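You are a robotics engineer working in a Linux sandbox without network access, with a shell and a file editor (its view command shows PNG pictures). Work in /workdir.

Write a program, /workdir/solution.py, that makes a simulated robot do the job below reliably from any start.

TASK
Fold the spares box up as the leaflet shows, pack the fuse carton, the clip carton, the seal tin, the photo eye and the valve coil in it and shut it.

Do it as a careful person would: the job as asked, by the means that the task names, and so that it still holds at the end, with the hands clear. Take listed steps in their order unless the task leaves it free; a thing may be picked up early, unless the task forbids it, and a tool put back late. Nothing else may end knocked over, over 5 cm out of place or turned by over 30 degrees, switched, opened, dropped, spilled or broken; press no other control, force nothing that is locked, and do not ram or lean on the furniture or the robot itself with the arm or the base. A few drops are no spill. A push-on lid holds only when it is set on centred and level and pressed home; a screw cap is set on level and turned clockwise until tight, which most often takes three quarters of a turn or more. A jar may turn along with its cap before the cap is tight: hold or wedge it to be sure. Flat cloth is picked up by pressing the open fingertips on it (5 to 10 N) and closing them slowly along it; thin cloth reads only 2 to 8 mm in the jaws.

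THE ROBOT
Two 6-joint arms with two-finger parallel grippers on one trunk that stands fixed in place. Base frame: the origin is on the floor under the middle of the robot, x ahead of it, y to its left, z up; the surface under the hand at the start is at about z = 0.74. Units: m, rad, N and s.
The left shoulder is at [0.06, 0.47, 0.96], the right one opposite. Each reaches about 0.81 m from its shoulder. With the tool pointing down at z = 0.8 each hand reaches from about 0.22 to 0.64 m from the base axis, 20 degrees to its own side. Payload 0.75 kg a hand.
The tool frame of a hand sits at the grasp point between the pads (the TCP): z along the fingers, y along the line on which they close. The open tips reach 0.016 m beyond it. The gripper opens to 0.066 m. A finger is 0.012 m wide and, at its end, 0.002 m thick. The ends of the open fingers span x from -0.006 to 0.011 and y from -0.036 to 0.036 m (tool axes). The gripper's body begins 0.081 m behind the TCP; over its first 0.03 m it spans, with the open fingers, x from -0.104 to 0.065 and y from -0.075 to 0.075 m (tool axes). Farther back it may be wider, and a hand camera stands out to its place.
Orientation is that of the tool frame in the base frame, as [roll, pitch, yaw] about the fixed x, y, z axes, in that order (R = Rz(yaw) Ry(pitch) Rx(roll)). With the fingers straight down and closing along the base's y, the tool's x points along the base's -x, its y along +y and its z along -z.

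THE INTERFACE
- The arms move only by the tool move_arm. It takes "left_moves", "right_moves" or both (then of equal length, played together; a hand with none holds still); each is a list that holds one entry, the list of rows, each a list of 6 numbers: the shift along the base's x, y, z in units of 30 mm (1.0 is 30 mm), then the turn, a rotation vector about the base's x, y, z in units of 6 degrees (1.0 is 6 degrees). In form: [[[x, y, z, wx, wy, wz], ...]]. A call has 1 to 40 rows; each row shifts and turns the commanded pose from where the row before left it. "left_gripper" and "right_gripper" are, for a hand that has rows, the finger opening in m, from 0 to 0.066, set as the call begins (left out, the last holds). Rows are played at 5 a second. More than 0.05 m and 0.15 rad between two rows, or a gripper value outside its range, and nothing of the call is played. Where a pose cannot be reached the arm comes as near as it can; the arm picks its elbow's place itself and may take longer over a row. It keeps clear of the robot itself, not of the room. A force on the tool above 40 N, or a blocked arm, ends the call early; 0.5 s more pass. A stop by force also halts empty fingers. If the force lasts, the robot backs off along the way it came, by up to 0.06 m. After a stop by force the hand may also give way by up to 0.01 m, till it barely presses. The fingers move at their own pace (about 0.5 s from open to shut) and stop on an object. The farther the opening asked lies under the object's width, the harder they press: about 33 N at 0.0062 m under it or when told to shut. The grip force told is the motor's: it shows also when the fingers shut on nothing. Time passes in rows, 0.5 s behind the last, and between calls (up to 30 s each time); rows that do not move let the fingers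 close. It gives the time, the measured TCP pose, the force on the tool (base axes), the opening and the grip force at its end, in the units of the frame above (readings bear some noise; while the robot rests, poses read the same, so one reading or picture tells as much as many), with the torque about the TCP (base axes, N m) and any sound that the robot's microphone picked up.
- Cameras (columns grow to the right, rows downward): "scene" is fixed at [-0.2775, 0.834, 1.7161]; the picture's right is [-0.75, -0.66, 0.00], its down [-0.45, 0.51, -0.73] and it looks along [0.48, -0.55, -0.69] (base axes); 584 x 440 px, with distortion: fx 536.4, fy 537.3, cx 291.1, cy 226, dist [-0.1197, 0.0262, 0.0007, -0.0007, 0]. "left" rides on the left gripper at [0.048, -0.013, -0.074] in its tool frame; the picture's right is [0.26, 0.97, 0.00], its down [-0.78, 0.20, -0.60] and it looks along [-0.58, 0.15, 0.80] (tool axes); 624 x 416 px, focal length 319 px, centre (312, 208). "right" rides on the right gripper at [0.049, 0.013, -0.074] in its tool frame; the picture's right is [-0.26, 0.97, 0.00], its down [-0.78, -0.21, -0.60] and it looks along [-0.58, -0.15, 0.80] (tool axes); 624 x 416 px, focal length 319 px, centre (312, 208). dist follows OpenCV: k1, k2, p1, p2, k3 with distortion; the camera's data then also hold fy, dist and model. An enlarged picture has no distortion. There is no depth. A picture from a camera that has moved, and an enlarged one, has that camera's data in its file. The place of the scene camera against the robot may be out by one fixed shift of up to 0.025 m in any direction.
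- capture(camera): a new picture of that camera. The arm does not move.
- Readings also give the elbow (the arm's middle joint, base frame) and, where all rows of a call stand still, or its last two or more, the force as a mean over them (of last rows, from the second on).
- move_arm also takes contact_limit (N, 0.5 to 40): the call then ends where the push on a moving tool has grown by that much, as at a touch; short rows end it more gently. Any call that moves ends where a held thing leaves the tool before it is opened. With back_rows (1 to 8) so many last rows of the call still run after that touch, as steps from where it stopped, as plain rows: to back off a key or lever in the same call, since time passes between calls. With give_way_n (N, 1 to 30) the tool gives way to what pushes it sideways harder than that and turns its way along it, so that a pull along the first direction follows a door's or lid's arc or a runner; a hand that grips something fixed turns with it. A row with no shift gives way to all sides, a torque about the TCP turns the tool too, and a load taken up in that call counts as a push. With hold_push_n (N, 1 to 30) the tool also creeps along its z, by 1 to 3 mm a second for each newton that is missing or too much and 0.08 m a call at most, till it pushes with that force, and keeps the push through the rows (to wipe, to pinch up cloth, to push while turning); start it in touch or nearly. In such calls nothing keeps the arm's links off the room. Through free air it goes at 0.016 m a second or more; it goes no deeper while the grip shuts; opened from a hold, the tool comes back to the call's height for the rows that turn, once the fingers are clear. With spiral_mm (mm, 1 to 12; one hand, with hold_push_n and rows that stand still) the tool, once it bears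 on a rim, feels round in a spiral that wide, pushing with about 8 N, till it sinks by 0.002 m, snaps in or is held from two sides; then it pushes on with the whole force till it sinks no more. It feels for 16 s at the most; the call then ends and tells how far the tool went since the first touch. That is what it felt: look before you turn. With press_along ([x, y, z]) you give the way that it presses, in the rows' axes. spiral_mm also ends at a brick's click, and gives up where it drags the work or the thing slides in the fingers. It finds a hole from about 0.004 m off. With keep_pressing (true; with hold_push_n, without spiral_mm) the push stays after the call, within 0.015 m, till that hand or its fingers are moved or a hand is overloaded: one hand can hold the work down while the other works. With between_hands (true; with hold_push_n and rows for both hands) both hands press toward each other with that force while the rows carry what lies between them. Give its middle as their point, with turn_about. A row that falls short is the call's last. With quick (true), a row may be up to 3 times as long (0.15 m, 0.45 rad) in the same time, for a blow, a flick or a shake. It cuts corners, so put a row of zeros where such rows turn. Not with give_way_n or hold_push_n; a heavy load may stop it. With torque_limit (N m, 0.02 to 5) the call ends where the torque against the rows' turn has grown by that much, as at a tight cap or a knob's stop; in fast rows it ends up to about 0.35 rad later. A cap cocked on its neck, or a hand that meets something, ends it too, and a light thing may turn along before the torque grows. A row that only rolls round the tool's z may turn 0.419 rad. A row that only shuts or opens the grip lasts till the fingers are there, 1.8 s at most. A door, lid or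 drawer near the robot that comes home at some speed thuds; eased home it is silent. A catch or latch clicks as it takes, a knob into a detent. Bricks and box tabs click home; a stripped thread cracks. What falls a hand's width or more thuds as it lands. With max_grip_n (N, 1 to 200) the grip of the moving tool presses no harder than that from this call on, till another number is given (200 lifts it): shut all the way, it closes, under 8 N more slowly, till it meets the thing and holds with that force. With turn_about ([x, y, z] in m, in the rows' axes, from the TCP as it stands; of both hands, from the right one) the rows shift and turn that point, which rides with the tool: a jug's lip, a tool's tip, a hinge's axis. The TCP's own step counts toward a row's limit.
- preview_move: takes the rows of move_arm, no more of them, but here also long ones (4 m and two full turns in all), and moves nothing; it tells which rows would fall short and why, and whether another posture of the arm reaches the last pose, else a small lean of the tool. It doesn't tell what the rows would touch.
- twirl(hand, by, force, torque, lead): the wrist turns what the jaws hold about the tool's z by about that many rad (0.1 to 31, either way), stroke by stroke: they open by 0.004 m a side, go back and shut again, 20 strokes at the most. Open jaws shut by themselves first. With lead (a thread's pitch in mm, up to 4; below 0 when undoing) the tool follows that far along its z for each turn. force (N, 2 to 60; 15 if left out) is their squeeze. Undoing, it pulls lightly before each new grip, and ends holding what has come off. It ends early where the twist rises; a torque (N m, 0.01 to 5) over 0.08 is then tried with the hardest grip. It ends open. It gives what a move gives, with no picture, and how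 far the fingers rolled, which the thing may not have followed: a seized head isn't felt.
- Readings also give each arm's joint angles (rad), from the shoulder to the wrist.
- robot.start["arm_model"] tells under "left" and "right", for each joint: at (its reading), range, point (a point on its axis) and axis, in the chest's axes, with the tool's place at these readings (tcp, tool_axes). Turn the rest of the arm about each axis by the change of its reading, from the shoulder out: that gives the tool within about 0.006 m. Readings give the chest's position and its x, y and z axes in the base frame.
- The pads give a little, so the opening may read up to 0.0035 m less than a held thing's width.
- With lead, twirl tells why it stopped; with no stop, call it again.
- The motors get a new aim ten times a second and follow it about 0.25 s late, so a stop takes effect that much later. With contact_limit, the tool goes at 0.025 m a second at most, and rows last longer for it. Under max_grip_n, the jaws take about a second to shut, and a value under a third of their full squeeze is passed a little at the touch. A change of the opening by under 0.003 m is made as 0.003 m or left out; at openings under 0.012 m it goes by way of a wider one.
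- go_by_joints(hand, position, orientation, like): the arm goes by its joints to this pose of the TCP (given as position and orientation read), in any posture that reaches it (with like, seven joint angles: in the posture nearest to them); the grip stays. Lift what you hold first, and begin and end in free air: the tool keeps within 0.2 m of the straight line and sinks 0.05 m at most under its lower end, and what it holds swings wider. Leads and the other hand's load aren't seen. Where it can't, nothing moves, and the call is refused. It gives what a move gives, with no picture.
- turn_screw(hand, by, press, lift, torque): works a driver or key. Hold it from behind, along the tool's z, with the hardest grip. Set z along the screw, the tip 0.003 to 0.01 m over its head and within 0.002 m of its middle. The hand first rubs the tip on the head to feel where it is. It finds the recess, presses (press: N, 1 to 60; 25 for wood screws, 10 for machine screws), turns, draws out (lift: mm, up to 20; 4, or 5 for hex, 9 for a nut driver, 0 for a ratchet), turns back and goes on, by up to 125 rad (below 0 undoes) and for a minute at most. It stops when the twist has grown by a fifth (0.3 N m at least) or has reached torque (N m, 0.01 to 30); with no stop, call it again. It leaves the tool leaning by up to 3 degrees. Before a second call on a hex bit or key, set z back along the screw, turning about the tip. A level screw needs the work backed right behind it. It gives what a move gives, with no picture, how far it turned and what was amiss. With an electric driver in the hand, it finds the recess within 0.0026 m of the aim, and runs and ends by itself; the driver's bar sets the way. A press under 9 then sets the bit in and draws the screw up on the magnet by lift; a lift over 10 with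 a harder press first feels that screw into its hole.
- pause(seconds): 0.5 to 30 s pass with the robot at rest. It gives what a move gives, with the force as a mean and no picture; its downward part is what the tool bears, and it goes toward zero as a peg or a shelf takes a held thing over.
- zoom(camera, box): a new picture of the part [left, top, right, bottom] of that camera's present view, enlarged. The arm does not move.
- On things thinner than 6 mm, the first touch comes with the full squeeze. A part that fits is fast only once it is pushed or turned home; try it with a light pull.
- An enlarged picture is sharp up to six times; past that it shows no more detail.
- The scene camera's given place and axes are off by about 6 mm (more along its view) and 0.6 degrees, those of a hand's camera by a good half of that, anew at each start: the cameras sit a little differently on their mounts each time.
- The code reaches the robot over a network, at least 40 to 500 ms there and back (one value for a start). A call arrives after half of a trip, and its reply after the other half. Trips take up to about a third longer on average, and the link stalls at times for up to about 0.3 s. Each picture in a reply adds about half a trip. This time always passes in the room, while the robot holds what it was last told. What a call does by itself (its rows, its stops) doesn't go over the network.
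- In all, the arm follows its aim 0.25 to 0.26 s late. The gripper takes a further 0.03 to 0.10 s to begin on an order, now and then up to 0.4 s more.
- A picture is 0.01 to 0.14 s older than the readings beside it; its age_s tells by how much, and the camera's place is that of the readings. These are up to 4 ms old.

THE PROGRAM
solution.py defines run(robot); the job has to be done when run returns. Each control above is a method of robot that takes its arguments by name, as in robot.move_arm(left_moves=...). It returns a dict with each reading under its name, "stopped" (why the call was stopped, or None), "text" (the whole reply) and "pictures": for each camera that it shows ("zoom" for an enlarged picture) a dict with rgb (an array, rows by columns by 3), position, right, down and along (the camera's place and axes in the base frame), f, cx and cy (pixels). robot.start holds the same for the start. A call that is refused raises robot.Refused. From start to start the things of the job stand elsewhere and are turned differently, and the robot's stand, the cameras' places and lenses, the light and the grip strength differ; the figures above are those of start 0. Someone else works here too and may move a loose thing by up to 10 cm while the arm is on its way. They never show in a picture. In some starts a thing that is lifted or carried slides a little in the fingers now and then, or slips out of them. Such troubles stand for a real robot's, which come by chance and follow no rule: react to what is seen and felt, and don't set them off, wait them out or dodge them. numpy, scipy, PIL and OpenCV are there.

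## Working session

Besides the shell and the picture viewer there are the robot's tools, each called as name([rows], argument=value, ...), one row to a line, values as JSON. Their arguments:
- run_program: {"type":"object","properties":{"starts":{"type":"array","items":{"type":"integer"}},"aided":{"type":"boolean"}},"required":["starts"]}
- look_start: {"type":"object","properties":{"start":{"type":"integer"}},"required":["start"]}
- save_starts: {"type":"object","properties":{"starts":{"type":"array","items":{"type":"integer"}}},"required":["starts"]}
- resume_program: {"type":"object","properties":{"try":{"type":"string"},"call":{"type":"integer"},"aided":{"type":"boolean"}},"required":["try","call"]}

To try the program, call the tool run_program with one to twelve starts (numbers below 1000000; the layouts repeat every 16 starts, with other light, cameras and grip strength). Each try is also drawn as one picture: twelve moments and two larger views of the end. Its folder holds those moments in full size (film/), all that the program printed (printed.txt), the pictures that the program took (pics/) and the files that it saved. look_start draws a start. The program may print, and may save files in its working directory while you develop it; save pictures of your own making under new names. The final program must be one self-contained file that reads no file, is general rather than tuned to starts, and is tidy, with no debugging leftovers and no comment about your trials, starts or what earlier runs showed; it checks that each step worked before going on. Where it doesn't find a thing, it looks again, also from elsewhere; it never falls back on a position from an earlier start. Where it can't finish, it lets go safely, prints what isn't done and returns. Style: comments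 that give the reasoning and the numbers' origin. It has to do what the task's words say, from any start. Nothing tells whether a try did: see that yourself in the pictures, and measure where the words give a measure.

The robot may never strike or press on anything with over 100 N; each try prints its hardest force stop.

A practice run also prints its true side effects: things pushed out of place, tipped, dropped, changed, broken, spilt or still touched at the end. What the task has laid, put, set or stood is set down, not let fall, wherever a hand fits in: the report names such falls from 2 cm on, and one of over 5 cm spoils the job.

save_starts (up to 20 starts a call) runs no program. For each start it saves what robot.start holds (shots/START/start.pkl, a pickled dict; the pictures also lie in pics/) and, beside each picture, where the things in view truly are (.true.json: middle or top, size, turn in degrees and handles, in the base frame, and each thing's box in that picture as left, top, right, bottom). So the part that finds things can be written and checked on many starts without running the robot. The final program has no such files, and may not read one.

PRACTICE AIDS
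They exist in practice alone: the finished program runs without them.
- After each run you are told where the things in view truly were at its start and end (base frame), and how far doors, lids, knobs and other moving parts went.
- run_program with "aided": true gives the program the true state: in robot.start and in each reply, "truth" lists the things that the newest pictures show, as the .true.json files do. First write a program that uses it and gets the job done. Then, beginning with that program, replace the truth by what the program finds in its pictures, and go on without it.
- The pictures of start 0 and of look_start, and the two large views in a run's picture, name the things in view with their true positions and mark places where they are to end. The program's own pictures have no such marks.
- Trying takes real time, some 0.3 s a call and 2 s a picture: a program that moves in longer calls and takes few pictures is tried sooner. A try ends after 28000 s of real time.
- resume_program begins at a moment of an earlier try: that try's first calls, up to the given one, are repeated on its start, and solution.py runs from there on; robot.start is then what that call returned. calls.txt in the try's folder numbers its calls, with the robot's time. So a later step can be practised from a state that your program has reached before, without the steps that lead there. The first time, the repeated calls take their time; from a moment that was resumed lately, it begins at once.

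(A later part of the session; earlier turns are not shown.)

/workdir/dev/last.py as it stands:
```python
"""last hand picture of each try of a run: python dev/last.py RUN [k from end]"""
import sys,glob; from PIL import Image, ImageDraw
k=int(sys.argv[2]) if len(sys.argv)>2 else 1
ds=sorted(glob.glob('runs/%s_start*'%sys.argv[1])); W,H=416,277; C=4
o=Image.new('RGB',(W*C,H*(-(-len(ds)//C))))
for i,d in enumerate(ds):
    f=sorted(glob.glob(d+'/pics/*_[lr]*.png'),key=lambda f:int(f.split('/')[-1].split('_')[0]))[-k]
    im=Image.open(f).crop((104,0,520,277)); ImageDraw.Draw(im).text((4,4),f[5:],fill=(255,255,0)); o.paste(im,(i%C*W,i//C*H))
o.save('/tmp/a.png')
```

run_program(starts=[89,90,91,92,93,94,95,96,97,98])

```text
start 89: the program ran to its end; ended at 1713 s after 864 calls; force stops 0; side effects: none; picture: runs/095_start89/film.png
truly, at the start (base frame, m): spares box middle [0.331, -0.058, 0.741], turned -3.0 degrees; fuse carton middle [0.321, -0.367, 0.75], turned -157.0 degrees; clip carton middle [0.256, 0.324, 0.75], turned 84.0 degrees; seal tin middle [0.398, -0.429, 0.749], turned -11.0 degrees; photo eye middle [0.453, -0.286, 0.75], turned 78.0 degrees; valve coil middle [0.35, 0.328, 0.751], turned 132.0 degrees; spares box back wall middle [0.336, 0.05, 0.741], turned to -0.0 degrees (shut 90.0, open 0.0); spares box right back ear middle [0.459, 0.043, 0.741], turned to 0.0 degrees (shut 90.0, open 0.0); spares box lid middle [0.341, 0.153, 0.741], turned to 0.0 degrees (shut 90.0, open 0.0); spares box left back ear middle [0.213, 0.056, 0.741], turned to 0.0 degrees (shut 90.0, open 0.0); spares box right side middle [0.454, -0.064, 0.741], turned to 0.0 degrees (shut 90.0, open 0.0); spares box right lid wing middle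 [0.454, 0.151, 0.741], turned to 0.0 degrees (shut 90.0, open 0.0); spares box left side middle [0.208, -0.052, 0.741], turned to 0.0 degrees (shut 90.0, open 0.0); spares box inner wall middle [0.322, -0.225, 0.741], turned to -0.0 degrees (shut 90.0, open 0.0); spares box left lid wing middle [0.229, 0.162, 0.741], turned to 0.0 degrees (shut 90.0, open 0.0); spares box wall top middle [0.324, -0.196, 0.741], turned to -0.0 degrees (shut 90.0, open 0.0)
truly, at the end (base frame, m): spares box middle [0.374, -0.001, 0.741], turned 0.0 degrees; spares box wall top middle [0.374, -0.08, 0.795], turned to 88.0 degrees (shut 90.0, open 0.0); spares box back wall middle [0.375, 0.081, 0.768], turned to 87.7 degrees (shut 90.0, open 0.0); spares box inner wall middle [0.374, -0.076, 0.769], turned to 91.2 degrees (shut 90.0, open 0.0)
truly, parts that move: spares box back wall turns from 90 (shut) to 0 (open) degrees: -0 at the start, -0.9 to 90.5 on the way, 87.7 at the end; spares box right back ear turns from 90 (shut) to 0 (open) degrees: 0 at the start, -27.9 to 152.3 on the way, 89.5 at the end; spares box lid turns from 90 (shut) to 0 (open) degrees: 0 at the start, -0.6 to 94 on the way, 94 at the end; spares box left back ear turns from 90 (shut) to 0 (open) degrees: 0 at the start, -38.4 to 151.7 on the way, 89.5 at the end; spares box right side turns from 90 (shut) to 0 (open) degrees: 0 at the start, 0 to 146.9 on the way, 90.1 at the end; spares box right lid wing turns from 90 (shut) to 0 (open) degrees: 0 at the start, 0 to 161.5 on the way, 94.9 at the end; spares box left side turns from 90 (shut) to 0 (open) degrees: 0 at the start, 0 to 149.3 on the way, 90.1 at the end; spares box inner wall turns from 90 (shut) to 0 (open) degrees: -0 at the start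, -0 to 111.2 on the way, 91.2 at the end

start 90: the program ran to its end; ended at 1752 s after 803 calls; force stops 0; side effects: none; picture: runs/095_start90/film.png
truly, at the start (base frame, m): spares box middle [0.478, 0.029, 0.741], turned -17.0 degrees; fuse carton middle [0.651, -0.274, 0.75], turned 112.0 degrees; spares box inside top [0.479, 0.031, 0.743], turned -17.0 degrees; clip carton middle [0.358, 0.509, 0.75], turned -137.0 degrees; seal tin middle [0.653, -0.134, 0.749], turned 9.0 degrees; photo eye middle [0.448, -0.248, 0.75], turned -25.0 degrees; valve coil middle [0.51, 0.444, 0.751], turned -155.0 degrees; spares box left lid wing middle [0.434, 0.268, 0.741], turned to 0.0 degrees (shut 90.0, open 0.0); spares box left front ear middle [0.329, -0.037, 0.741], turned to -0.0 degrees (shut 90.0, open 0.0); spares box left back ear middle [0.392, 0.168, 0.741], turned to 0.0 degrees (shut 90.0, open 0.0); spares box inner wall middle [0.429, -0.131, 0.741], turned to -0.0 degrees (shut 90.0, open 0.0); spares box wall top middle [0.437, -0.103, 0.741], turned to -0.0 degrees (shut 90.0, open 0.0); spares box front wall middle [0.446, -0.074, 0.741], turned to -0.0 degrees (shut 90.0, open 0.0); spares box lid middle [0.54, 0.231, 0.741], turned to 0.0 degrees (shut 90.0, open 0.0); spares box back wall middle [0.51, 0.133, 0.741], turned to -0.0 degrees (shut 90.0, open 0.0); spares box left side middle [0.36, 0.066, 0.741], turned to 0.0 degrees (shut 90.0, open 0.0)
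truly, at the end (base frame, m): spares box wall top middle [0.374, -0.08, 0.795], turned to 80.6 degrees (shut 90.0, open 0.0); spares box inner wall middle [0.374, -0.076, 0.77], turned to 98.6 degrees (shut 90.0, open 0.0); spares box back wall middle [0.376, 0.081, 0.768], turned to 87.8 degrees (shut 90.0, open 0.0)
truly, parts that move: spares box left lid wing turns from 90 (shut) to 0 (open) degrees: 0 at the start, 0 to 158.4 on the way, 90.6 at the end; spares box left front ear turns from 90 (shut) to 0 (open) degrees: -0 at the start, -33.6 to 152.1 on the way, 89.6 at the end; spares box left back ear turns from 90 (shut) to 0 (open) degrees: 0 at the start, -33.6 to 151.6 on the way, 89.7 at the end; spares box inner wall turns from 90 (shut) to 0 (open) degrees: -0 at the start, -0.1 to 111.1 on the way, 98.6 at the end; spares box wall top turns from 90 (shut) to 0 (open) degrees: -0 at the start, -0.3 to 98 on the way, 80.6 at the end; spares box front wall turns from 90 (shut) to 0 (open) degrees: -0 at the start, -0.1 to 90.5 on the way, 89.5 at the end; spares box lid turns from 90 (shut) to 0 (open) degrees: 0 at the start, -0.8 to 94.2 on the way, 94.2 at the end; spares box back wall turns from 90 (shut) to 0 (open) degrees: -0 at the start, -0.1 to 90.5 on the way, 87.8 at the end

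start 91: the program ran to its end; ended at 1478 s after 754 calls; force stops 0; side effects: none; picture: runs/095_start91/film.png
truly, at the start (base frame, m): spares box middle [0.346, -0.123, 0.741], turned -7.0 degrees; fuse carton middle [0.276, -0.375, 0.75], turned 173.0 degrees; spares box inside top [0.346, -0.121, 0.743], turned -7.0 degrees; clip carton middle [0.503, 0.367, 0.75], turned 153.0 degrees; seal tin middle [0.36, -0.444, 0.749], turned 49.0 degrees; photo eye middle [0.474, -0.428, 0.75], turned -69.0 degrees; valve coil middle [0.455, 0.28, 0.751], turned -75.0 degrees; spares box back wall middle [0.36, -0.016, 0.741], turned to -0.0 degrees (shut 90.0, open 0.0); spares box lid middle [0.373, 0.087, 0.741], turned to 0.0 degrees (shut 90.0, open 0.0); spares box right front ear middle [0.455, -0.245, 0.741], turned to -0.0 degrees (shut 90.0, open 0.0); spares box inner wall middle [0.325, -0.289, 0.741], turned to -0.0 degrees (shut 90.0, open 0.0); spares box left lid wing middle [0.262, 0.104, 0.741], turned to 0.0 degrees (shut 90.0, open 0.0); spares box left back ear middle [0.238, -0.001, 0.741], turned to 0.0 degrees (shut 90.0, open 0.0); spares box wall top middle [0.329, -0.26, 0.741], turned to -0.0 degrees (shut 90.0, open 0.0); spares box right lid wing middle [0.485, 0.076, 0.741], turned to 0.0 degrees (shut 90.0, open 0.0); spares box right back ear middle [0.482, -0.032, 0.741], turned to 0.0 degrees (shut 90.0, open 0.0)
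truly, at the end (base frame, m): spares box middle [0.374, -0.009, 0.741], turned -1.0 degrees; spares box wall top middle [0.373, -0.087, 0.794], turned to 93.1 degrees (shut 90.0, open 0.0); spares box front wall middle [0.373, -0.09, 0.768], turned to 89.5 degrees (shut 90.0, open 0.0); spares box back wall middle [0.375, 0.074, 0.768], turned to 87.8 degrees (shut 90.0, open 0.0); spares box inner wall middle [0.373, -0.083, 0.768], turned to 86.1 degrees (shut 90.0, open 0.0); spares box lid flap middle [0.373, -0.079, 0.767], turned to 85.7 degrees (shut 90.0, open 0.0)
truly, parts that move: spares box back wall turns from 90 (shut) to 0 (open) degrees: -0 at the start, -1.5 to 90.5 on the way, 87.8 at the end; spares box lid turns from 90 (shut) to 0 (open) degrees: 0 at the start, -0.7 to 94.1 on the way, 94.1 at the end; spares box right front ear turns from 90 (shut) to 0 (open) degrees: -0 at the start, -62.1 to 151.3 on the way, 89.6 at the end; spares box inner wall turns from 90 (shut) to 0 (open) degrees: -0 at the start, -0 to 109.9 on the way, 86.1 at the end; spares box left lid wing turns from 90 (shut) to 0 (open) degrees: 0 at the start, 0 to 158.2 on the way, 89.8 at the end; spares box left back ear turns from 90 (shut) to 0 (open) degrees: 0 at the start, -43 to 151.8 on the way, 89.8 at the end; spares box wall top turns from 90 (shut) to 0 (open) degrees: -0 at the start, -0.5 to 98.4 on the way, 93.1 at the end; spares box right lid wing turns from 90 (shut) to 0 (open) degrees: 0 at the start, 0 to 164.4 on the way, 96.7 at the end

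start 92: the program ran to its end; ended at 1606 s after 816 calls; force stops 0; side effects: none; picture: runs/095_start92/film.png
truly, at the start (base frame, m): spares box middle [0.377, -0.006, 0.741], turned -10.0 degrees; fuse carton middle [0.377, -0.385, 0.75], turned 145.0 degrees; spares box inside top [0.377, -0.004, 0.743], turned -10.0 degrees; clip carton middle [0.519, 0.39, 0.75], turned 68.0 degrees; seal tin middle [0.392, -0.298, 0.749], turned 28.0 degrees; photo eye middle [0.292, -0.258, 0.75], turned -175.0 degrees; valve coil middle [0.422, 0.34, 0.751], turned -94.0 degrees; spares box wall top middle [0.354, -0.142, 0.741], turned to 0.0 degrees (shut 90.0, open 0.0); spares box inner wall middle [0.349, -0.171, 0.741], turned to 0.0 degrees (shut 90.0, open 0.0); spares box front wall middle [0.359, -0.113, 0.741], turned to 0.0 degrees (shut 90.0, open 0.0); spares box left front ear middle [0.238, -0.092, 0.741], turned to 0.0 degrees (shut 90.0, open 0.0); spares box right front ear middle [0.48, -0.132, 0.741], turned to -0.0 degrees (shut 90.0, open 0.0); spares box left back ear middle [0.273, 0.12, 0.741], turned to 0.0 degrees (shut 90.0, open 0.0); spares box left side middle [0.255, 0.014, 0.741], turned to 0.0 degrees (shut 90.0, open 0.0); spares box left lid wing middle [0.301, 0.224, 0.741], turned to 0.0 degrees (shut 90.0, open 0.0); spares box back wall middle [0.394, 0.101, 0.741], turned to 0.0 degrees (shut 90.0, open 0.0)
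truly, at the end (base frame, m): spares box middle [0.371, -0.005, 0.741], turned 0.0 degrees; spares box wall top middle [0.371, -0.084, 0.795], turned to 89.2 degrees (shut 90.0, open 0.0); spares box inner wall middle [0.371, -0.08, 0.769], turned to 90.0 degrees (shut 90.0, open 0.0); spares box back wall middle [0.372, 0.077, 0.768], turned to 87.8 degrees (shut 90.0, open 0.0)
truly, parts that move: spares box wall top turns from 90 (shut) to 0 (open) degrees: 0 at the start, -0.3 to 97.8 on the way, 89.2 at the end; spares box inner wall turns from 90 (shut) to 0 (open) degrees: 0 at the start, -0.1 to 110 on the way, 90 at the end; spares box front wall turns from 90 (shut) to 0 (open) degrees: 0 at the start, -0.1 to 90.8 on the way, 89.5 at the end; spares box left front ear turns from 90 (shut) to 0 (open) degrees: 0 at the start, -57.4 to 151.4 on the way, 89.6 at the end; spares box right front ear turns from 90 (shut) to 0 (open) degrees: -0 at the start, -34.7 to 152.3 on the way, 89.6 at the end; spares box left back ear turns from 90 (shut) to 0 (open) degrees: 0 at the start, -57.3 to 151.1 on the way, 89.5 at the end; spares box left side turns from 90 (shut) to 0 (open) degrees: 0 at the start, 0 to 154.5 on the way, 90 at the end; spares box left lid wing turns from 90 (shut) to 0 (open) degrees: 0 at the start, 0 to 156.5 on the way, 90.8 at the end

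start 93: the program ran to its end; ended at 1596 s after 851 calls; force stops 0; side effects: none; picture: runs/095_start93/film.png
truly, at the start (base frame, m): spares box middle [0.462, -0.147, 0.741], turned 5.0 degrees; fuse carton middle [0.612, -0.528, 0.75], turned 93.0 degrees; spares box inside top [0.462, -0.145, 0.743], turned 5.0 degrees; clip carton middle [0.483, 0.384, 0.75], turned 167.0 degrees; seal tin middle [0.393, -0.496, 0.749], turned 144.0 degrees; photo eye middle [0.585, -0.427, 0.75], turned 141.0 degrees; valve coil middle [0.579, 0.172, 0.751], turned 131.0 degrees; spares box left lid wing middle [0.331, 0.057, 0.741], turned to 0.0 degrees (shut 90.0, open 0.0); spares box lid middle [0.444, 0.064, 0.741], turned to 0.0 degrees (shut 90.0, open 0.0); spares box left back ear middle [0.33, -0.05, 0.741], turned to 0.0 degrees (shut 90.0, open 0.0); spares box back wall middle [0.453, -0.039, 0.741], turned to -0.0 degrees (shut 90.0, open 0.0); spares box lid flap middle [0.435, 0.162, 0.741], turned to 0.0 degrees (shut 90.0, open 0.0); spares box left side middle [0.339, -0.157, 0.741], turned to 0.0 degrees (shut 90.0, open 0.0); spares box inner wall middle [0.476, -0.314, 0.741], turned to -0.0 degrees (shut 90.0, open 0.0); spares box right lid wing middle [0.555, 0.077, 0.741], turned to 0.0 degrees (shut 90.0, open 0.0); spares box left front ear middle [0.349, -0.264, 0.741], turned to -0.0 degrees (shut 90.0, open 0.0)
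truly, at the end (base frame, m): spares box wall top middle [0.382, -0.084, 0.795], turned to 88.6 degrees (shut 90.0, open 0.0); spares box front wall middle [0.382, -0.087, 0.768], turned to 89.5 degrees (shut 90.0, open 0.0); spares box inner wall middle [0.382, -0.08, 0.769], turned to 90.6 degrees (shut 90.0, open 0.0); spares box back wall middle [0.383, 0.078, 0.768], turned to 87.8 degrees (shut 90.0, open 0.0)
truly, parts that move: spares box left lid wing turns from 90 (shut) to 0 (open) degrees: 0 at the start, 0 to 157.3 on the way, 91 at the end; spares box lid turns from 90 (shut) to 0 (open) degrees: 0 at the start, -1.1 to 93.7 on the way, 93.7 at the end; spares box left back ear turns from 90 (shut) to 0 (open) degrees: 0 at the start, -37.4 to 151.6 on the way, 89.7 at the end; spares box back wall turns from 90 (shut) to 0 (open) degrees: -0 at the start, -1.4 to 90.5 on the way, 87.8 at the end; spares box lid flap turns from 90 (shut) to 0 (open) degrees: 0 at the start, 0 to 128.4 on the way, 86.1 at the end; spares box left side turns from 90 (shut) to 0 (open) degrees: 0 at the start, 0 to 149.1 on the way, 89.5 at the end; spares box inner wall turns from 90 (shut) to 0 (open) degrees: -0 at the start, -0.1 to 108.9 on the way, 90.6 at the end; spares box right lid wing turns from 90 (shut) to 0 (open) degrees: 0 at the start, 0 to 165.9 on the way, 97.7 at the end

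start 94: the program ran to its end; ended at 1852 s after 827 calls; force stops 1, the hardest at 40 N; side effects: none; picture: runs/095_start94/film.png
truly, at the start (base frame, m): spares box middle [0.397, 0.041, 0.741], turned 33.0 degrees; fuse carton middle [0.39, -0.231, 0.75], turned -70.0 degrees; spares box inside top [0.396, 0.043, 0.743], turned 33.0 degrees; clip carton middle [0.27, 0.437, 0.75], turned -74.0 degrees; seal tin middle [0.545, -0.378, 0.749], turned 40.0 degrees; photo eye middle [0.261, -0.261, 0.75], turned 47.0 degrees; valve coil middle [0.43, 0.508, 0.751], turned -180.0 degrees; spares box right lid wing middle [0.375, 0.282, 0.741], turned to 0.0 degrees (shut 90.0, open 0.0); spares box right back ear middle [0.442, 0.198, 0.741], turned to 0.0 degrees (shut 90.0, open 0.0); spares box back wall middle [0.338, 0.132, 0.741], turned to -0.0 degrees (shut 90.0, open 0.0); spares box lid middle [0.282, 0.219, 0.741], turned to -0.0 degrees (shut 90.0, open 0.0); spares box left front ear middle [0.352, -0.116, 0.741], turned to -0.0 degrees (shut 90.0, open 0.0); spares box left side middle [0.293, -0.026, 0.741], turned to 0.0 degrees (shut 90.0, open 0.0); spares box lid flap middle [0.229, 0.301, 0.741], turned to 0.0 degrees (shut 90.0, open 0.0); spares box right side middle [0.5, 0.108, 0.741], turned to 0.0 degrees (shut 90.0, open 0.0); spares box front wall middle [0.456, -0.05, 0.741], turned to -0.0 degrees (shut 90.0, open 0.0)
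truly, at the end (base frame, m): spares box middle [0.38, -0.004, 0.741], turned -3.0 degrees; spares box wall top middle [0.377, -0.083, 0.795], turned to 88.5 degrees (shut 90.0, open 0.0); spares box back wall middle [0.384, 0.078, 0.768], turned to 87.8 degrees (shut 90.0, open 0.0); spares box inner wall middle [0.377, -0.079, 0.769], turned to 90.7 degrees (shut 90.0, open 0.0)
truly, parts that move: spares box right lid wing turns from 90 (shut) to 0 (open) degrees: 0 at the start, 0 to 159.3 on the way, 93.9 at the end; spares box right back ear turns from 90 (shut) to 0 (open) degrees: 0 at the start, -30.6 to 152.2 on the way, 89.5 at the end; spares box back wall turns from 90 (shut) to 0 (open) degrees: -0 at the start, -0.8 to 90.5 on the way, 87.8 at the end; spares box lid turns from 90 (shut) to 0 (open) degrees: -0 at the start, -0.8 to 94.7 on the way, 94.7 at the end; spares box left front ear turns from 90 (shut) to 0 (open) degrees: -0 at the start, -34.2 to 152.2 on the way, 89.6 at the end; spares box left side turns from 90 (shut) to 0 (open) degrees: 0 at the start, 0 to 148.3 on the way, 90 at the end; spares box lid flap turns from 90 (shut) to 0 (open) degrees: 0 at the start, 0 to 126.6 on the way, 85.1 at the end; spares box right side turns from 90 (shut) to 0 (open) degrees: 0 at the start, 0 to 147.5 on the way, 89.9 at the end

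start 95: the program ran to its end; ended at 1688 s after 761 calls; force stops 0; side effects: none; picture: runs/095_start95/film.png
truly, at the start (base frame, m): spares box middle [0.374, -0.047, 0.741], turned -3.0 degrees; fuse carton middle [0.33, -0.281, 0.75], turned -2.0 degrees; spares box inside top [0.374, -0.046, 0.743], turned -3.0 degrees; clip carton middle [0.584, 0.428, 0.75], turned 102.0 degrees; seal tin middle [0.427, -0.426, 0.749], turned -4.0 degrees; photo eye middle [0.539, -0.321, 0.75], turned -76.0 degrees; valve coil middle [0.288, 0.282, 0.751], turned -108.0 degrees; spares box back wall middle [0.379, 0.061, 0.741], turned to -0.0 degrees (shut 90.0, open 0.0); spares box inner wall middle [0.367, -0.215, 0.741], turned to -0.0 degrees (shut 90.0, open 0.0); spares box wall top middle [0.368, -0.185, 0.741], turned to -0.0 degrees (shut 90.0, open 0.0); spares box right front ear middle [0.492, -0.161, 0.741], turned to -0.0 degrees (shut 90.0, open 0.0); spares box left back ear middle [0.257, 0.066, 0.741], turned to 0.0 degrees (shut 90.0, open 0.0); spares box lid middle [0.384, 0.164, 0.741], turned to 0.0 degrees (shut 90.0, open 0.0); spares box front wall middle [0.369, -0.156, 0.741], turned to -0.0 degrees (shut 90.0, open 0.0); spares box left lid wing middle [0.272, 0.172, 0.741], turned to 0.0 degrees (shut 90.0, open 0.0); spares box left side middle [0.251, -0.042, 0.741], turned to 0.0 degrees (shut 90.0, open 0.0)
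truly, at the end (base frame, m): spares box middle [0.377, -0.012, 0.741], turned -1.0 degrees; spares box wall top middle [0.375, -0.091, 0.795], turned to 89.0 degrees (shut 90.0, open 0.0); spares box front wall middle [0.375, -0.094, 0.768], turned to 89.5 degrees (shut 90.0, open 0.0); spares box back wall middle [0.379, 0.07, 0.768], turned to 87.7 degrees (shut 90.0, open 0.0); spares box inner wall middle [0.375, -0.087, 0.769], turned to 90.3 degrees (shut 90.0, open 0.0)
truly, parts that move: spares box back wall turns from 90 (shut) to 0 (open) degrees: -0 at the start, -0.7 to 90.5 on the way, 87.7 at the end; spares box inner wall turns from 90 (shut) to 0 (open) degrees: -0 at the start, -0.1 to 111.2 on the way, 90.3 at the end; spares box wall top turns from 90 (shut) to 0 (open) degrees: -0 at the start, -0.5 to 98.4 on the way, 89 at the end; spares box right front ear turns from 90 (shut) to 0 (open) degrees: -0 at the start, -31.8 to 151.1 on the way, 89.6 at the end; spares box left back ear turns from 90 (shut) to 0 (open) degrees: 0 at the start, -40.5 to 151.9 on the way, 89.6 at the end; spares box lid turns from 90 (shut) to 0 (open) degrees: 0 at the start, -0.6 to 94 on the way, 94 at the end; spares box front wall turns from 90 (shut) to 0 (open) degrees: -0 at the start, -0.1 to 90.6 on the way, 89.5 at the end; spares box left lid wing turns from 90 (shut) to 0 (open) degrees: 0 at the start, 0 to 155.7 on the way, 89.2 at the end

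start 96: the program ran to its end; ended at 1786 s after 776 calls; force stops 0; side effects: none; picture: runs/095_start96/film.png
truly, at the start (base frame, m): spares box middle [0.369, 0.076, 0.741], turned -27.0 degrees; fuse carton middle [0.448, -0.277, 0.75], turned 168.0 degrees; spares box inside top [0.37, 0.077, 0.743], turned -27.0 degrees; clip carton middle [0.494, 0.445, 0.75], turned -136.0 degrees; seal tin middle [0.476, -0.349, 0.749], turned 14.0 degrees; photo eye middle [0.54, -0.206, 0.75], turned -29.0 degrees; valve coil middle [0.296, 0.437, 0.751], turned -29.0 degrees; spares box right front ear middle [0.429, -0.076, 0.741], turned to -0.0 degrees (shut 90.0, open 0.0); spares box back wall middle [0.418, 0.172, 0.741], turned to -0.0 degrees (shut 90.0, open 0.0); spares box inner wall middle [0.292, -0.073, 0.741], turned to -0.0 degrees (shut 90.0, open 0.0); spares box left back ear middle [0.308, 0.228, 0.741], turned to 0.0 degrees (shut 90.0, open 0.0); spares box wall top middle [0.306, -0.047, 0.741], turned to -0.0 degrees (shut 90.0, open 0.0); spares box front wall middle [0.319, -0.02, 0.741], turned to -0.0 degrees (shut 90.0, open 0.0); spares box lid middle [0.465, 0.264, 0.741], turned to 0.0 degrees (shut 90.0, open 0.0); spares box left lid wing middle [0.367, 0.318, 0.741], turned to 0.0 degrees (shut 90.0, open 0.0); spares box left side middle [0.259, 0.132, 0.741], turned to 0.0 degrees (shut 90.0, open 0.0)
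truly, at the end (base frame, m): spares box wall top middle [0.38, -0.079, 0.794], turned to 93.0 degrees (shut 90.0, open 0.0); spares box front wall middle [0.38, -0.082, 0.768], turned to 89.5 degrees (shut 90.0, open 0.0); spares box back wall middle [0.38, 0.082, 0.768], turned to 87.8 degrees (shut 90.0, open 0.0); spares box inner wall middle [0.38, -0.075, 0.768], turned to 86.2 degrees (shut 90.0, open 0.0)
truly, parts that move: spares box right front ear turns from 90 (shut) to 0 (open) degrees: -0 at the start, -30.9 to 151.6 on the way, 89.6 at the end; spares box back wall turns from 90 (shut) to 0 (open) degrees: -0 at the start, -0.6 to 90.5 on the way, 87.8 at the end; spares box inner wall turns from 90 (shut) to 0 (open) degrees: -0 at the start, -0.1 to 112.1 on the way, 86.2 at the end; spares box left back ear turns from 90 (shut) to 0 (open) degrees: 0 at the start, -45.4 to 150.9 on the way, 89.6 at the end; spares box wall top turns from 90 (shut) to 0 (open) degrees: -0 at the start, -0.2 to 98.3 on the way, 93 at the end; spares box front wall turns from 90 (shut) to 0 (open) degrees: -0 at the start, -0.1 to 90.5 on the way, 89.5 at the end; spares box lid turns from 90 (shut) to 0 (open) degrees: 0 at the start, -0.9 to 94.5 on the way, 94.5 at the end; spares box left lid wing turns from 90 (shut) to 0 (open) degrees: 0 at the start, 0 to 157.5 on the way, 90 at the end

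start 97: the program ran to its end; ended at 1608 s after 827 calls; force stops 0; side effects: none; picture: runs/095_start97/film.png
truly, at the start (base frame, m): spares box middle [0.402, 0.022, 0.741], turned -9.0 degrees; fuse carton middle [0.576, -0.222, 0.75], turned 39.0 degrees; spares box inside top [0.402, 0.024, 0.743], turned -9.0 degrees; clip carton middle [0.417, 0.423, 0.75], turned -179.0 degrees; seal tin middle [0.424, -0.301, 0.749], turned 16.0 degrees; photo eye middle [0.284, -0.235, 0.75], turned -31.0 degrees; valve coil middle [0.559, 0.389, 0.751], turned 42.0 degrees; spares box inner wall middle [0.377, -0.144, 0.741], turned to -0.0 degrees (shut 90.0, open 0.0); spares box wall top middle [0.381, -0.115, 0.741], turned to -0.0 degrees (shut 90.0, open 0.0); spares box front wall middle [0.386, -0.085, 0.741], turned to -0.0 degrees (shut 90.0, open 0.0); spares box right front ear middle [0.508, -0.103, 0.741], turned to -0.0 degrees (shut 90.0, open 0.0); spares box left front ear middle [0.264, -0.066, 0.741], turned to -0.0 degrees (shut 90.0, open 0.0); spares box right side middle [0.524, 0.003, 0.741], turned to 0.0 degrees (shut 90.0, open 0.0); spares box left back ear middle [0.297, 0.147, 0.741], turned to 0.0 degrees (shut 90.0, open 0.0); spares box left side middle [0.28, 0.041, 0.741], turned to 0.0 degrees (shut 90.0, open 0.0); spares box back wall middle [0.419, 0.129, 0.741], turned to -0.0 degrees (shut 90.0, open 0.0)
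truly, at the end (base frame, m): spares box middle [0.377, -0.002, 0.741], turned 0.0 degrees; spares box wall top middle [0.377, -0.08, 0.795], turned to 87.1 degrees (shut 90.0, open 0.0); spares box back wall middle [0.378, 0.081, 0.768], turned to 87.8 degrees (shut 90.0, open 0.0); spares box inner wall middle [0.377, -0.076, 0.769], turned to 92.1 degrees (shut 90.0, open 0.0)
truly, parts that move: spares box inner wall turns from 90 (shut) to 0 (open) degrees: -0 at the start, -0 to 110.7 on the way, 92.1 at the end; spares box wall top turns from 90 (shut) to 0 (open) degrees: -0 at the start, -0.5 to 97.7 on the way, 87.1 at the end; spares box front wall turns from 90 (shut) to 0 (open) degrees: -0 at the start, -0.1 to 90.7 on the way, 89.5 at the end; spares box right front ear turns from 90 (shut) to 0 (open) degrees: -0 at the start, -39.2 to 153.8 on the way, 89.6 at the end; spares box left front ear turns from 90 (shut) to 0 (open) degrees: -0 at the start, -51 to 152 on the way, 89.6 at the end; spares box right side turns from 90 (shut) to 0 (open) degrees: 0 at the start, 0 to 149.8 on the way, 89.6 at the end; spares box left back ear turns from 90 (shut) to 0 (open) degrees: 0 at the start, -50.9 to 152.3 on the way, 90 at the end; spares box left side turns from 90 (shut) to 0 (open) degrees: 0 at the start, 0 to 152.6 on the way, 90 at the end

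start 98: the program ran to its end; ended at 1654 s after 790 calls; force stops 0; side effects: none; picture: runs/095_start98/film.png
truly, at the start (base frame, m): spares box middle [0.397, -0.009, 0.741], turned 2.0 degrees; fuse carton middle [0.383, -0.287, 0.75], turned -97.0 degrees; spares box inside top [0.397, -0.008, 0.743], turned 2.0 degrees; clip carton middle [0.562, 0.375, 0.75], turned 79.0 degrees; seal tin middle [0.538, -0.311, 0.749], turned -177.0 degrees; photo eye middle [0.584, -0.224, 0.75], turned 178.0 degrees; valve coil middle [0.451, 0.382, 0.751], turned 46.0 degrees; spares box inner wall middle [0.404, -0.177, 0.741], turned to -0.0 degrees (shut 90.0, open 0.0); spares box wall top middle [0.403, -0.147, 0.741], turned to -0.0 degrees (shut 90.0, open 0.0); spares box front wall middle [0.402, -0.117, 0.741], turned to -0.0 degrees (shut 90.0, open 0.0); spares box left front ear middle [0.279, -0.122, 0.741], turned to -0.0 degrees (shut 90.0, open 0.0); spares box back wall middle [0.393, 0.099, 0.741], turned to -0.0 degrees (shut 90.0, open 0.0); spares box left back ear middle [0.27, 0.093, 0.741], turned to 0.0 degrees (shut 90.0, open 0.0); spares box lid middle [0.388, 0.202, 0.741], turned to 0.0 degrees (shut 90.0, open 0.0); spares box left lid wing middle [0.276, 0.2, 0.741], turned to 0.0 degrees (shut 90.0, open 0.0); spares box left side middle [0.274, -0.014, 0.741], turned to 0.0 degrees (shut 90.0, open 0.0)
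truly, at the end (base frame, m): spares box middle [0.375, -0.005, 0.741], turned -2.0 degrees; spares box wall top middle [0.373, -0.083, 0.794], turned to 90.8 degrees (shut 90.0, open 0.0); spares box front wall middle [0.373, -0.086, 0.768], turned to 89.5 degrees (shut 90.0, open 0.0); spares box back wall middle [0.378, 0.078, 0.768], turned to 87.8 degrees (shut 90.0, open 0.0); spares box inner wall middle [0.373, -0.079, 0.768], turned to 88.5 degrees (shut 90.0, open 0.0)
truly, parts that move: spares box inner wall turns from 90 (shut) to 0 (open) degrees: -0 at the start, -0 to 110.6 on the way, 88.5 at the end; spares box wall top turns from 90 (shut) to 0 (open) degrees: -0 at the start, -0.3 to 98.3 on the way, 90.8 at the end; spares box front wall turns from 90 (shut) to 0 (open) degrees: -0 at the start, -0.1 to 90.6 on the way, 89.5 at the end; spares box left front ear turns from 90 (shut) to 0 (open) degrees: -0 at the start, -51.8 to 151.7 on the way, 89.6 at the end; spares box back wall turns from 90 (shut) to 0 (open) degrees: -0 at the start, -1.3 to 90.5 on the way, 87.8 at the end; spares box left back ear turns from 90 (shut) to 0 (open) degrees: 0 at the start, -51.7 to 151.9 on the way, 89.8 at the end; spares box lid turns from 90 (shut) to 0 (open) degrees: 0 at the start, -1 to 94.4 on the way, 94.4 at the end; spares box left lid wing turns from 90 (shut) to 0 (open) degrees: 0 at the start, 0 to 155.5 on the way, 90.6 at the end
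```

```bash
cd /workdir; md5sum solution.py dev/solution_094.py; wc -c runs/095_start*/printed.txt; python dev/last.py 095 1; cp /tmp/a.png /tmp/shut.png; ls runs/095_start89; ls runs/095_start89/pics | sort -n | tail -8; for s in 89 90 91 92 93 94 95 96 97 98; do ls runs/095_start$s/pics/*.png | wc -l; done | xargs; head -3 runs/095_start94/calls.txt | cut -c1-200
```

```text
cca4a81c68003b3d3cd80487248634ec  solution.py
cca4a81c68003b3d3cd80487248634ec  dev/solution_094.py
0 runs/095_start89/printed.txt
0 runs/095_start90/printed.txt
0 runs/095_start91/printed.txt
0 runs/095_start92/printed.txt
0 runs/095_start93/printed.txt
0 runs/095_start94/printed.txt
0 runs/095_start95/printed.txt
0 runs/095_start96/printed.txt
0 runs/095_start97/printed.txt
0 runs/095_start98/printed.txt
0 total
calls.txt
film
film.png
pics
printed.txt
solution.py
868_left.json
868_left.png
884_left.json
884_left.png
911_left.json
911_left.png
920_left.json
920_left.png
104 91 92 96 110 102 97 92 99 94
1 2.6 s move_arm
2 4.0 s pause
3 4.4 s capture
```

View /tmp/shut.png

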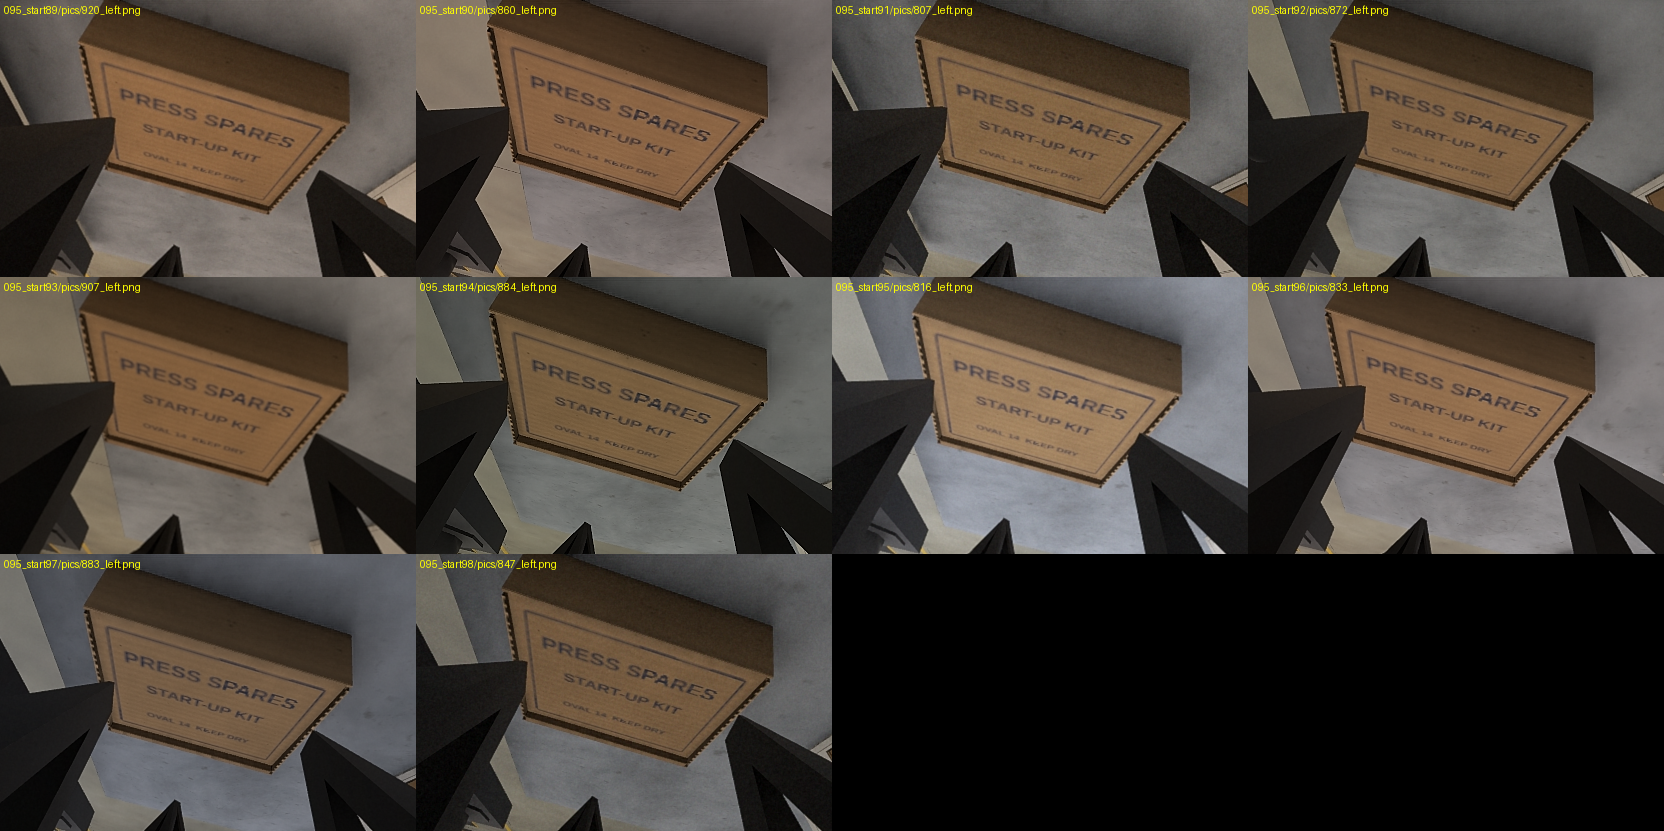

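```bash
cd /workdir; python dev/last.py 095 4; cp /tmp/a.png /tmp/packed.png; for s in 89 93 94; do echo == $s; cut -d' ' -f4- runs/095_start$s/calls.txt | sort | uniq -c | sort -rn | head -6 | cut -c1-160; done
```

```text
== 89
    629 move_arm
    134 pause
    101 capture
== 93
    603 move_arm
    141 pause
    107 capture
== 94
    596 move_arm
    132 pause
     99 capture
```

View /tmp/packed.png

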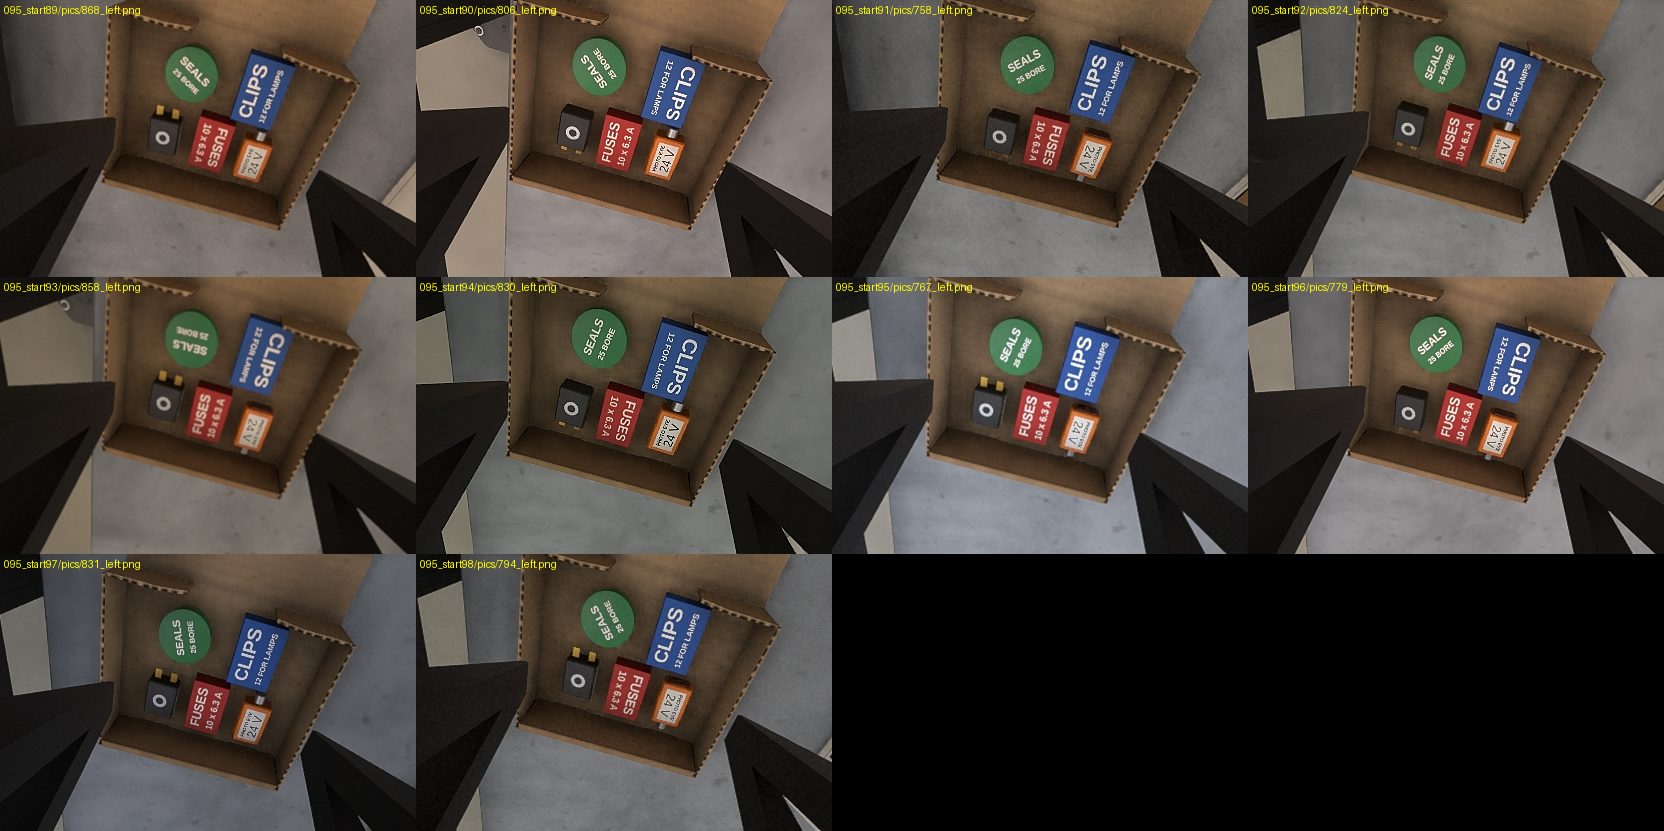

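```bash
cd /workdir && md5sum solution.py dev/solution_094.py && wc -l solution.py && cat dev/last.py | head -50 && ls | head -30
```

```text
cca4a81c68003b3d3cd80487248634ec  solution.py
cca4a81c68003b3d3cd80487248634ec  dev/solution_094.py
2318 solution.py
"""last hand picture of each try of a run: python dev/last.py RUN [k from end]"""
import sys,glob; from PIL import Image, ImageDraw
k=int(sys.argv[2]) if len(sys.argv)>2 else 1
ds=sorted(glob.glob('runs/%s_start*'%sys.argv[1])); W,H=416,277; C=4
o=Image.new('RGB',(W*C,H*(-(-len(ds)//C))))
for i,d in enumerate(ds):
    f=sorted(glob.glob(d+'/pics/*_[lr]*.png'),key=lambda f:int(f.split('/')[-1].split('_')[0]))[-k]
    im=Image.open(f).crop((104,0,520,277)); ImageDraw.Draw(im).text((4,4),f[5:],fill=(255,255,0)); o.paste(im,(i%C*W,i//C*H))
o.save('/tmp/a.png')
__pycache__
build.py
dev
kit.py
lib
pics
runs
shots
solution.py
src
start0
```

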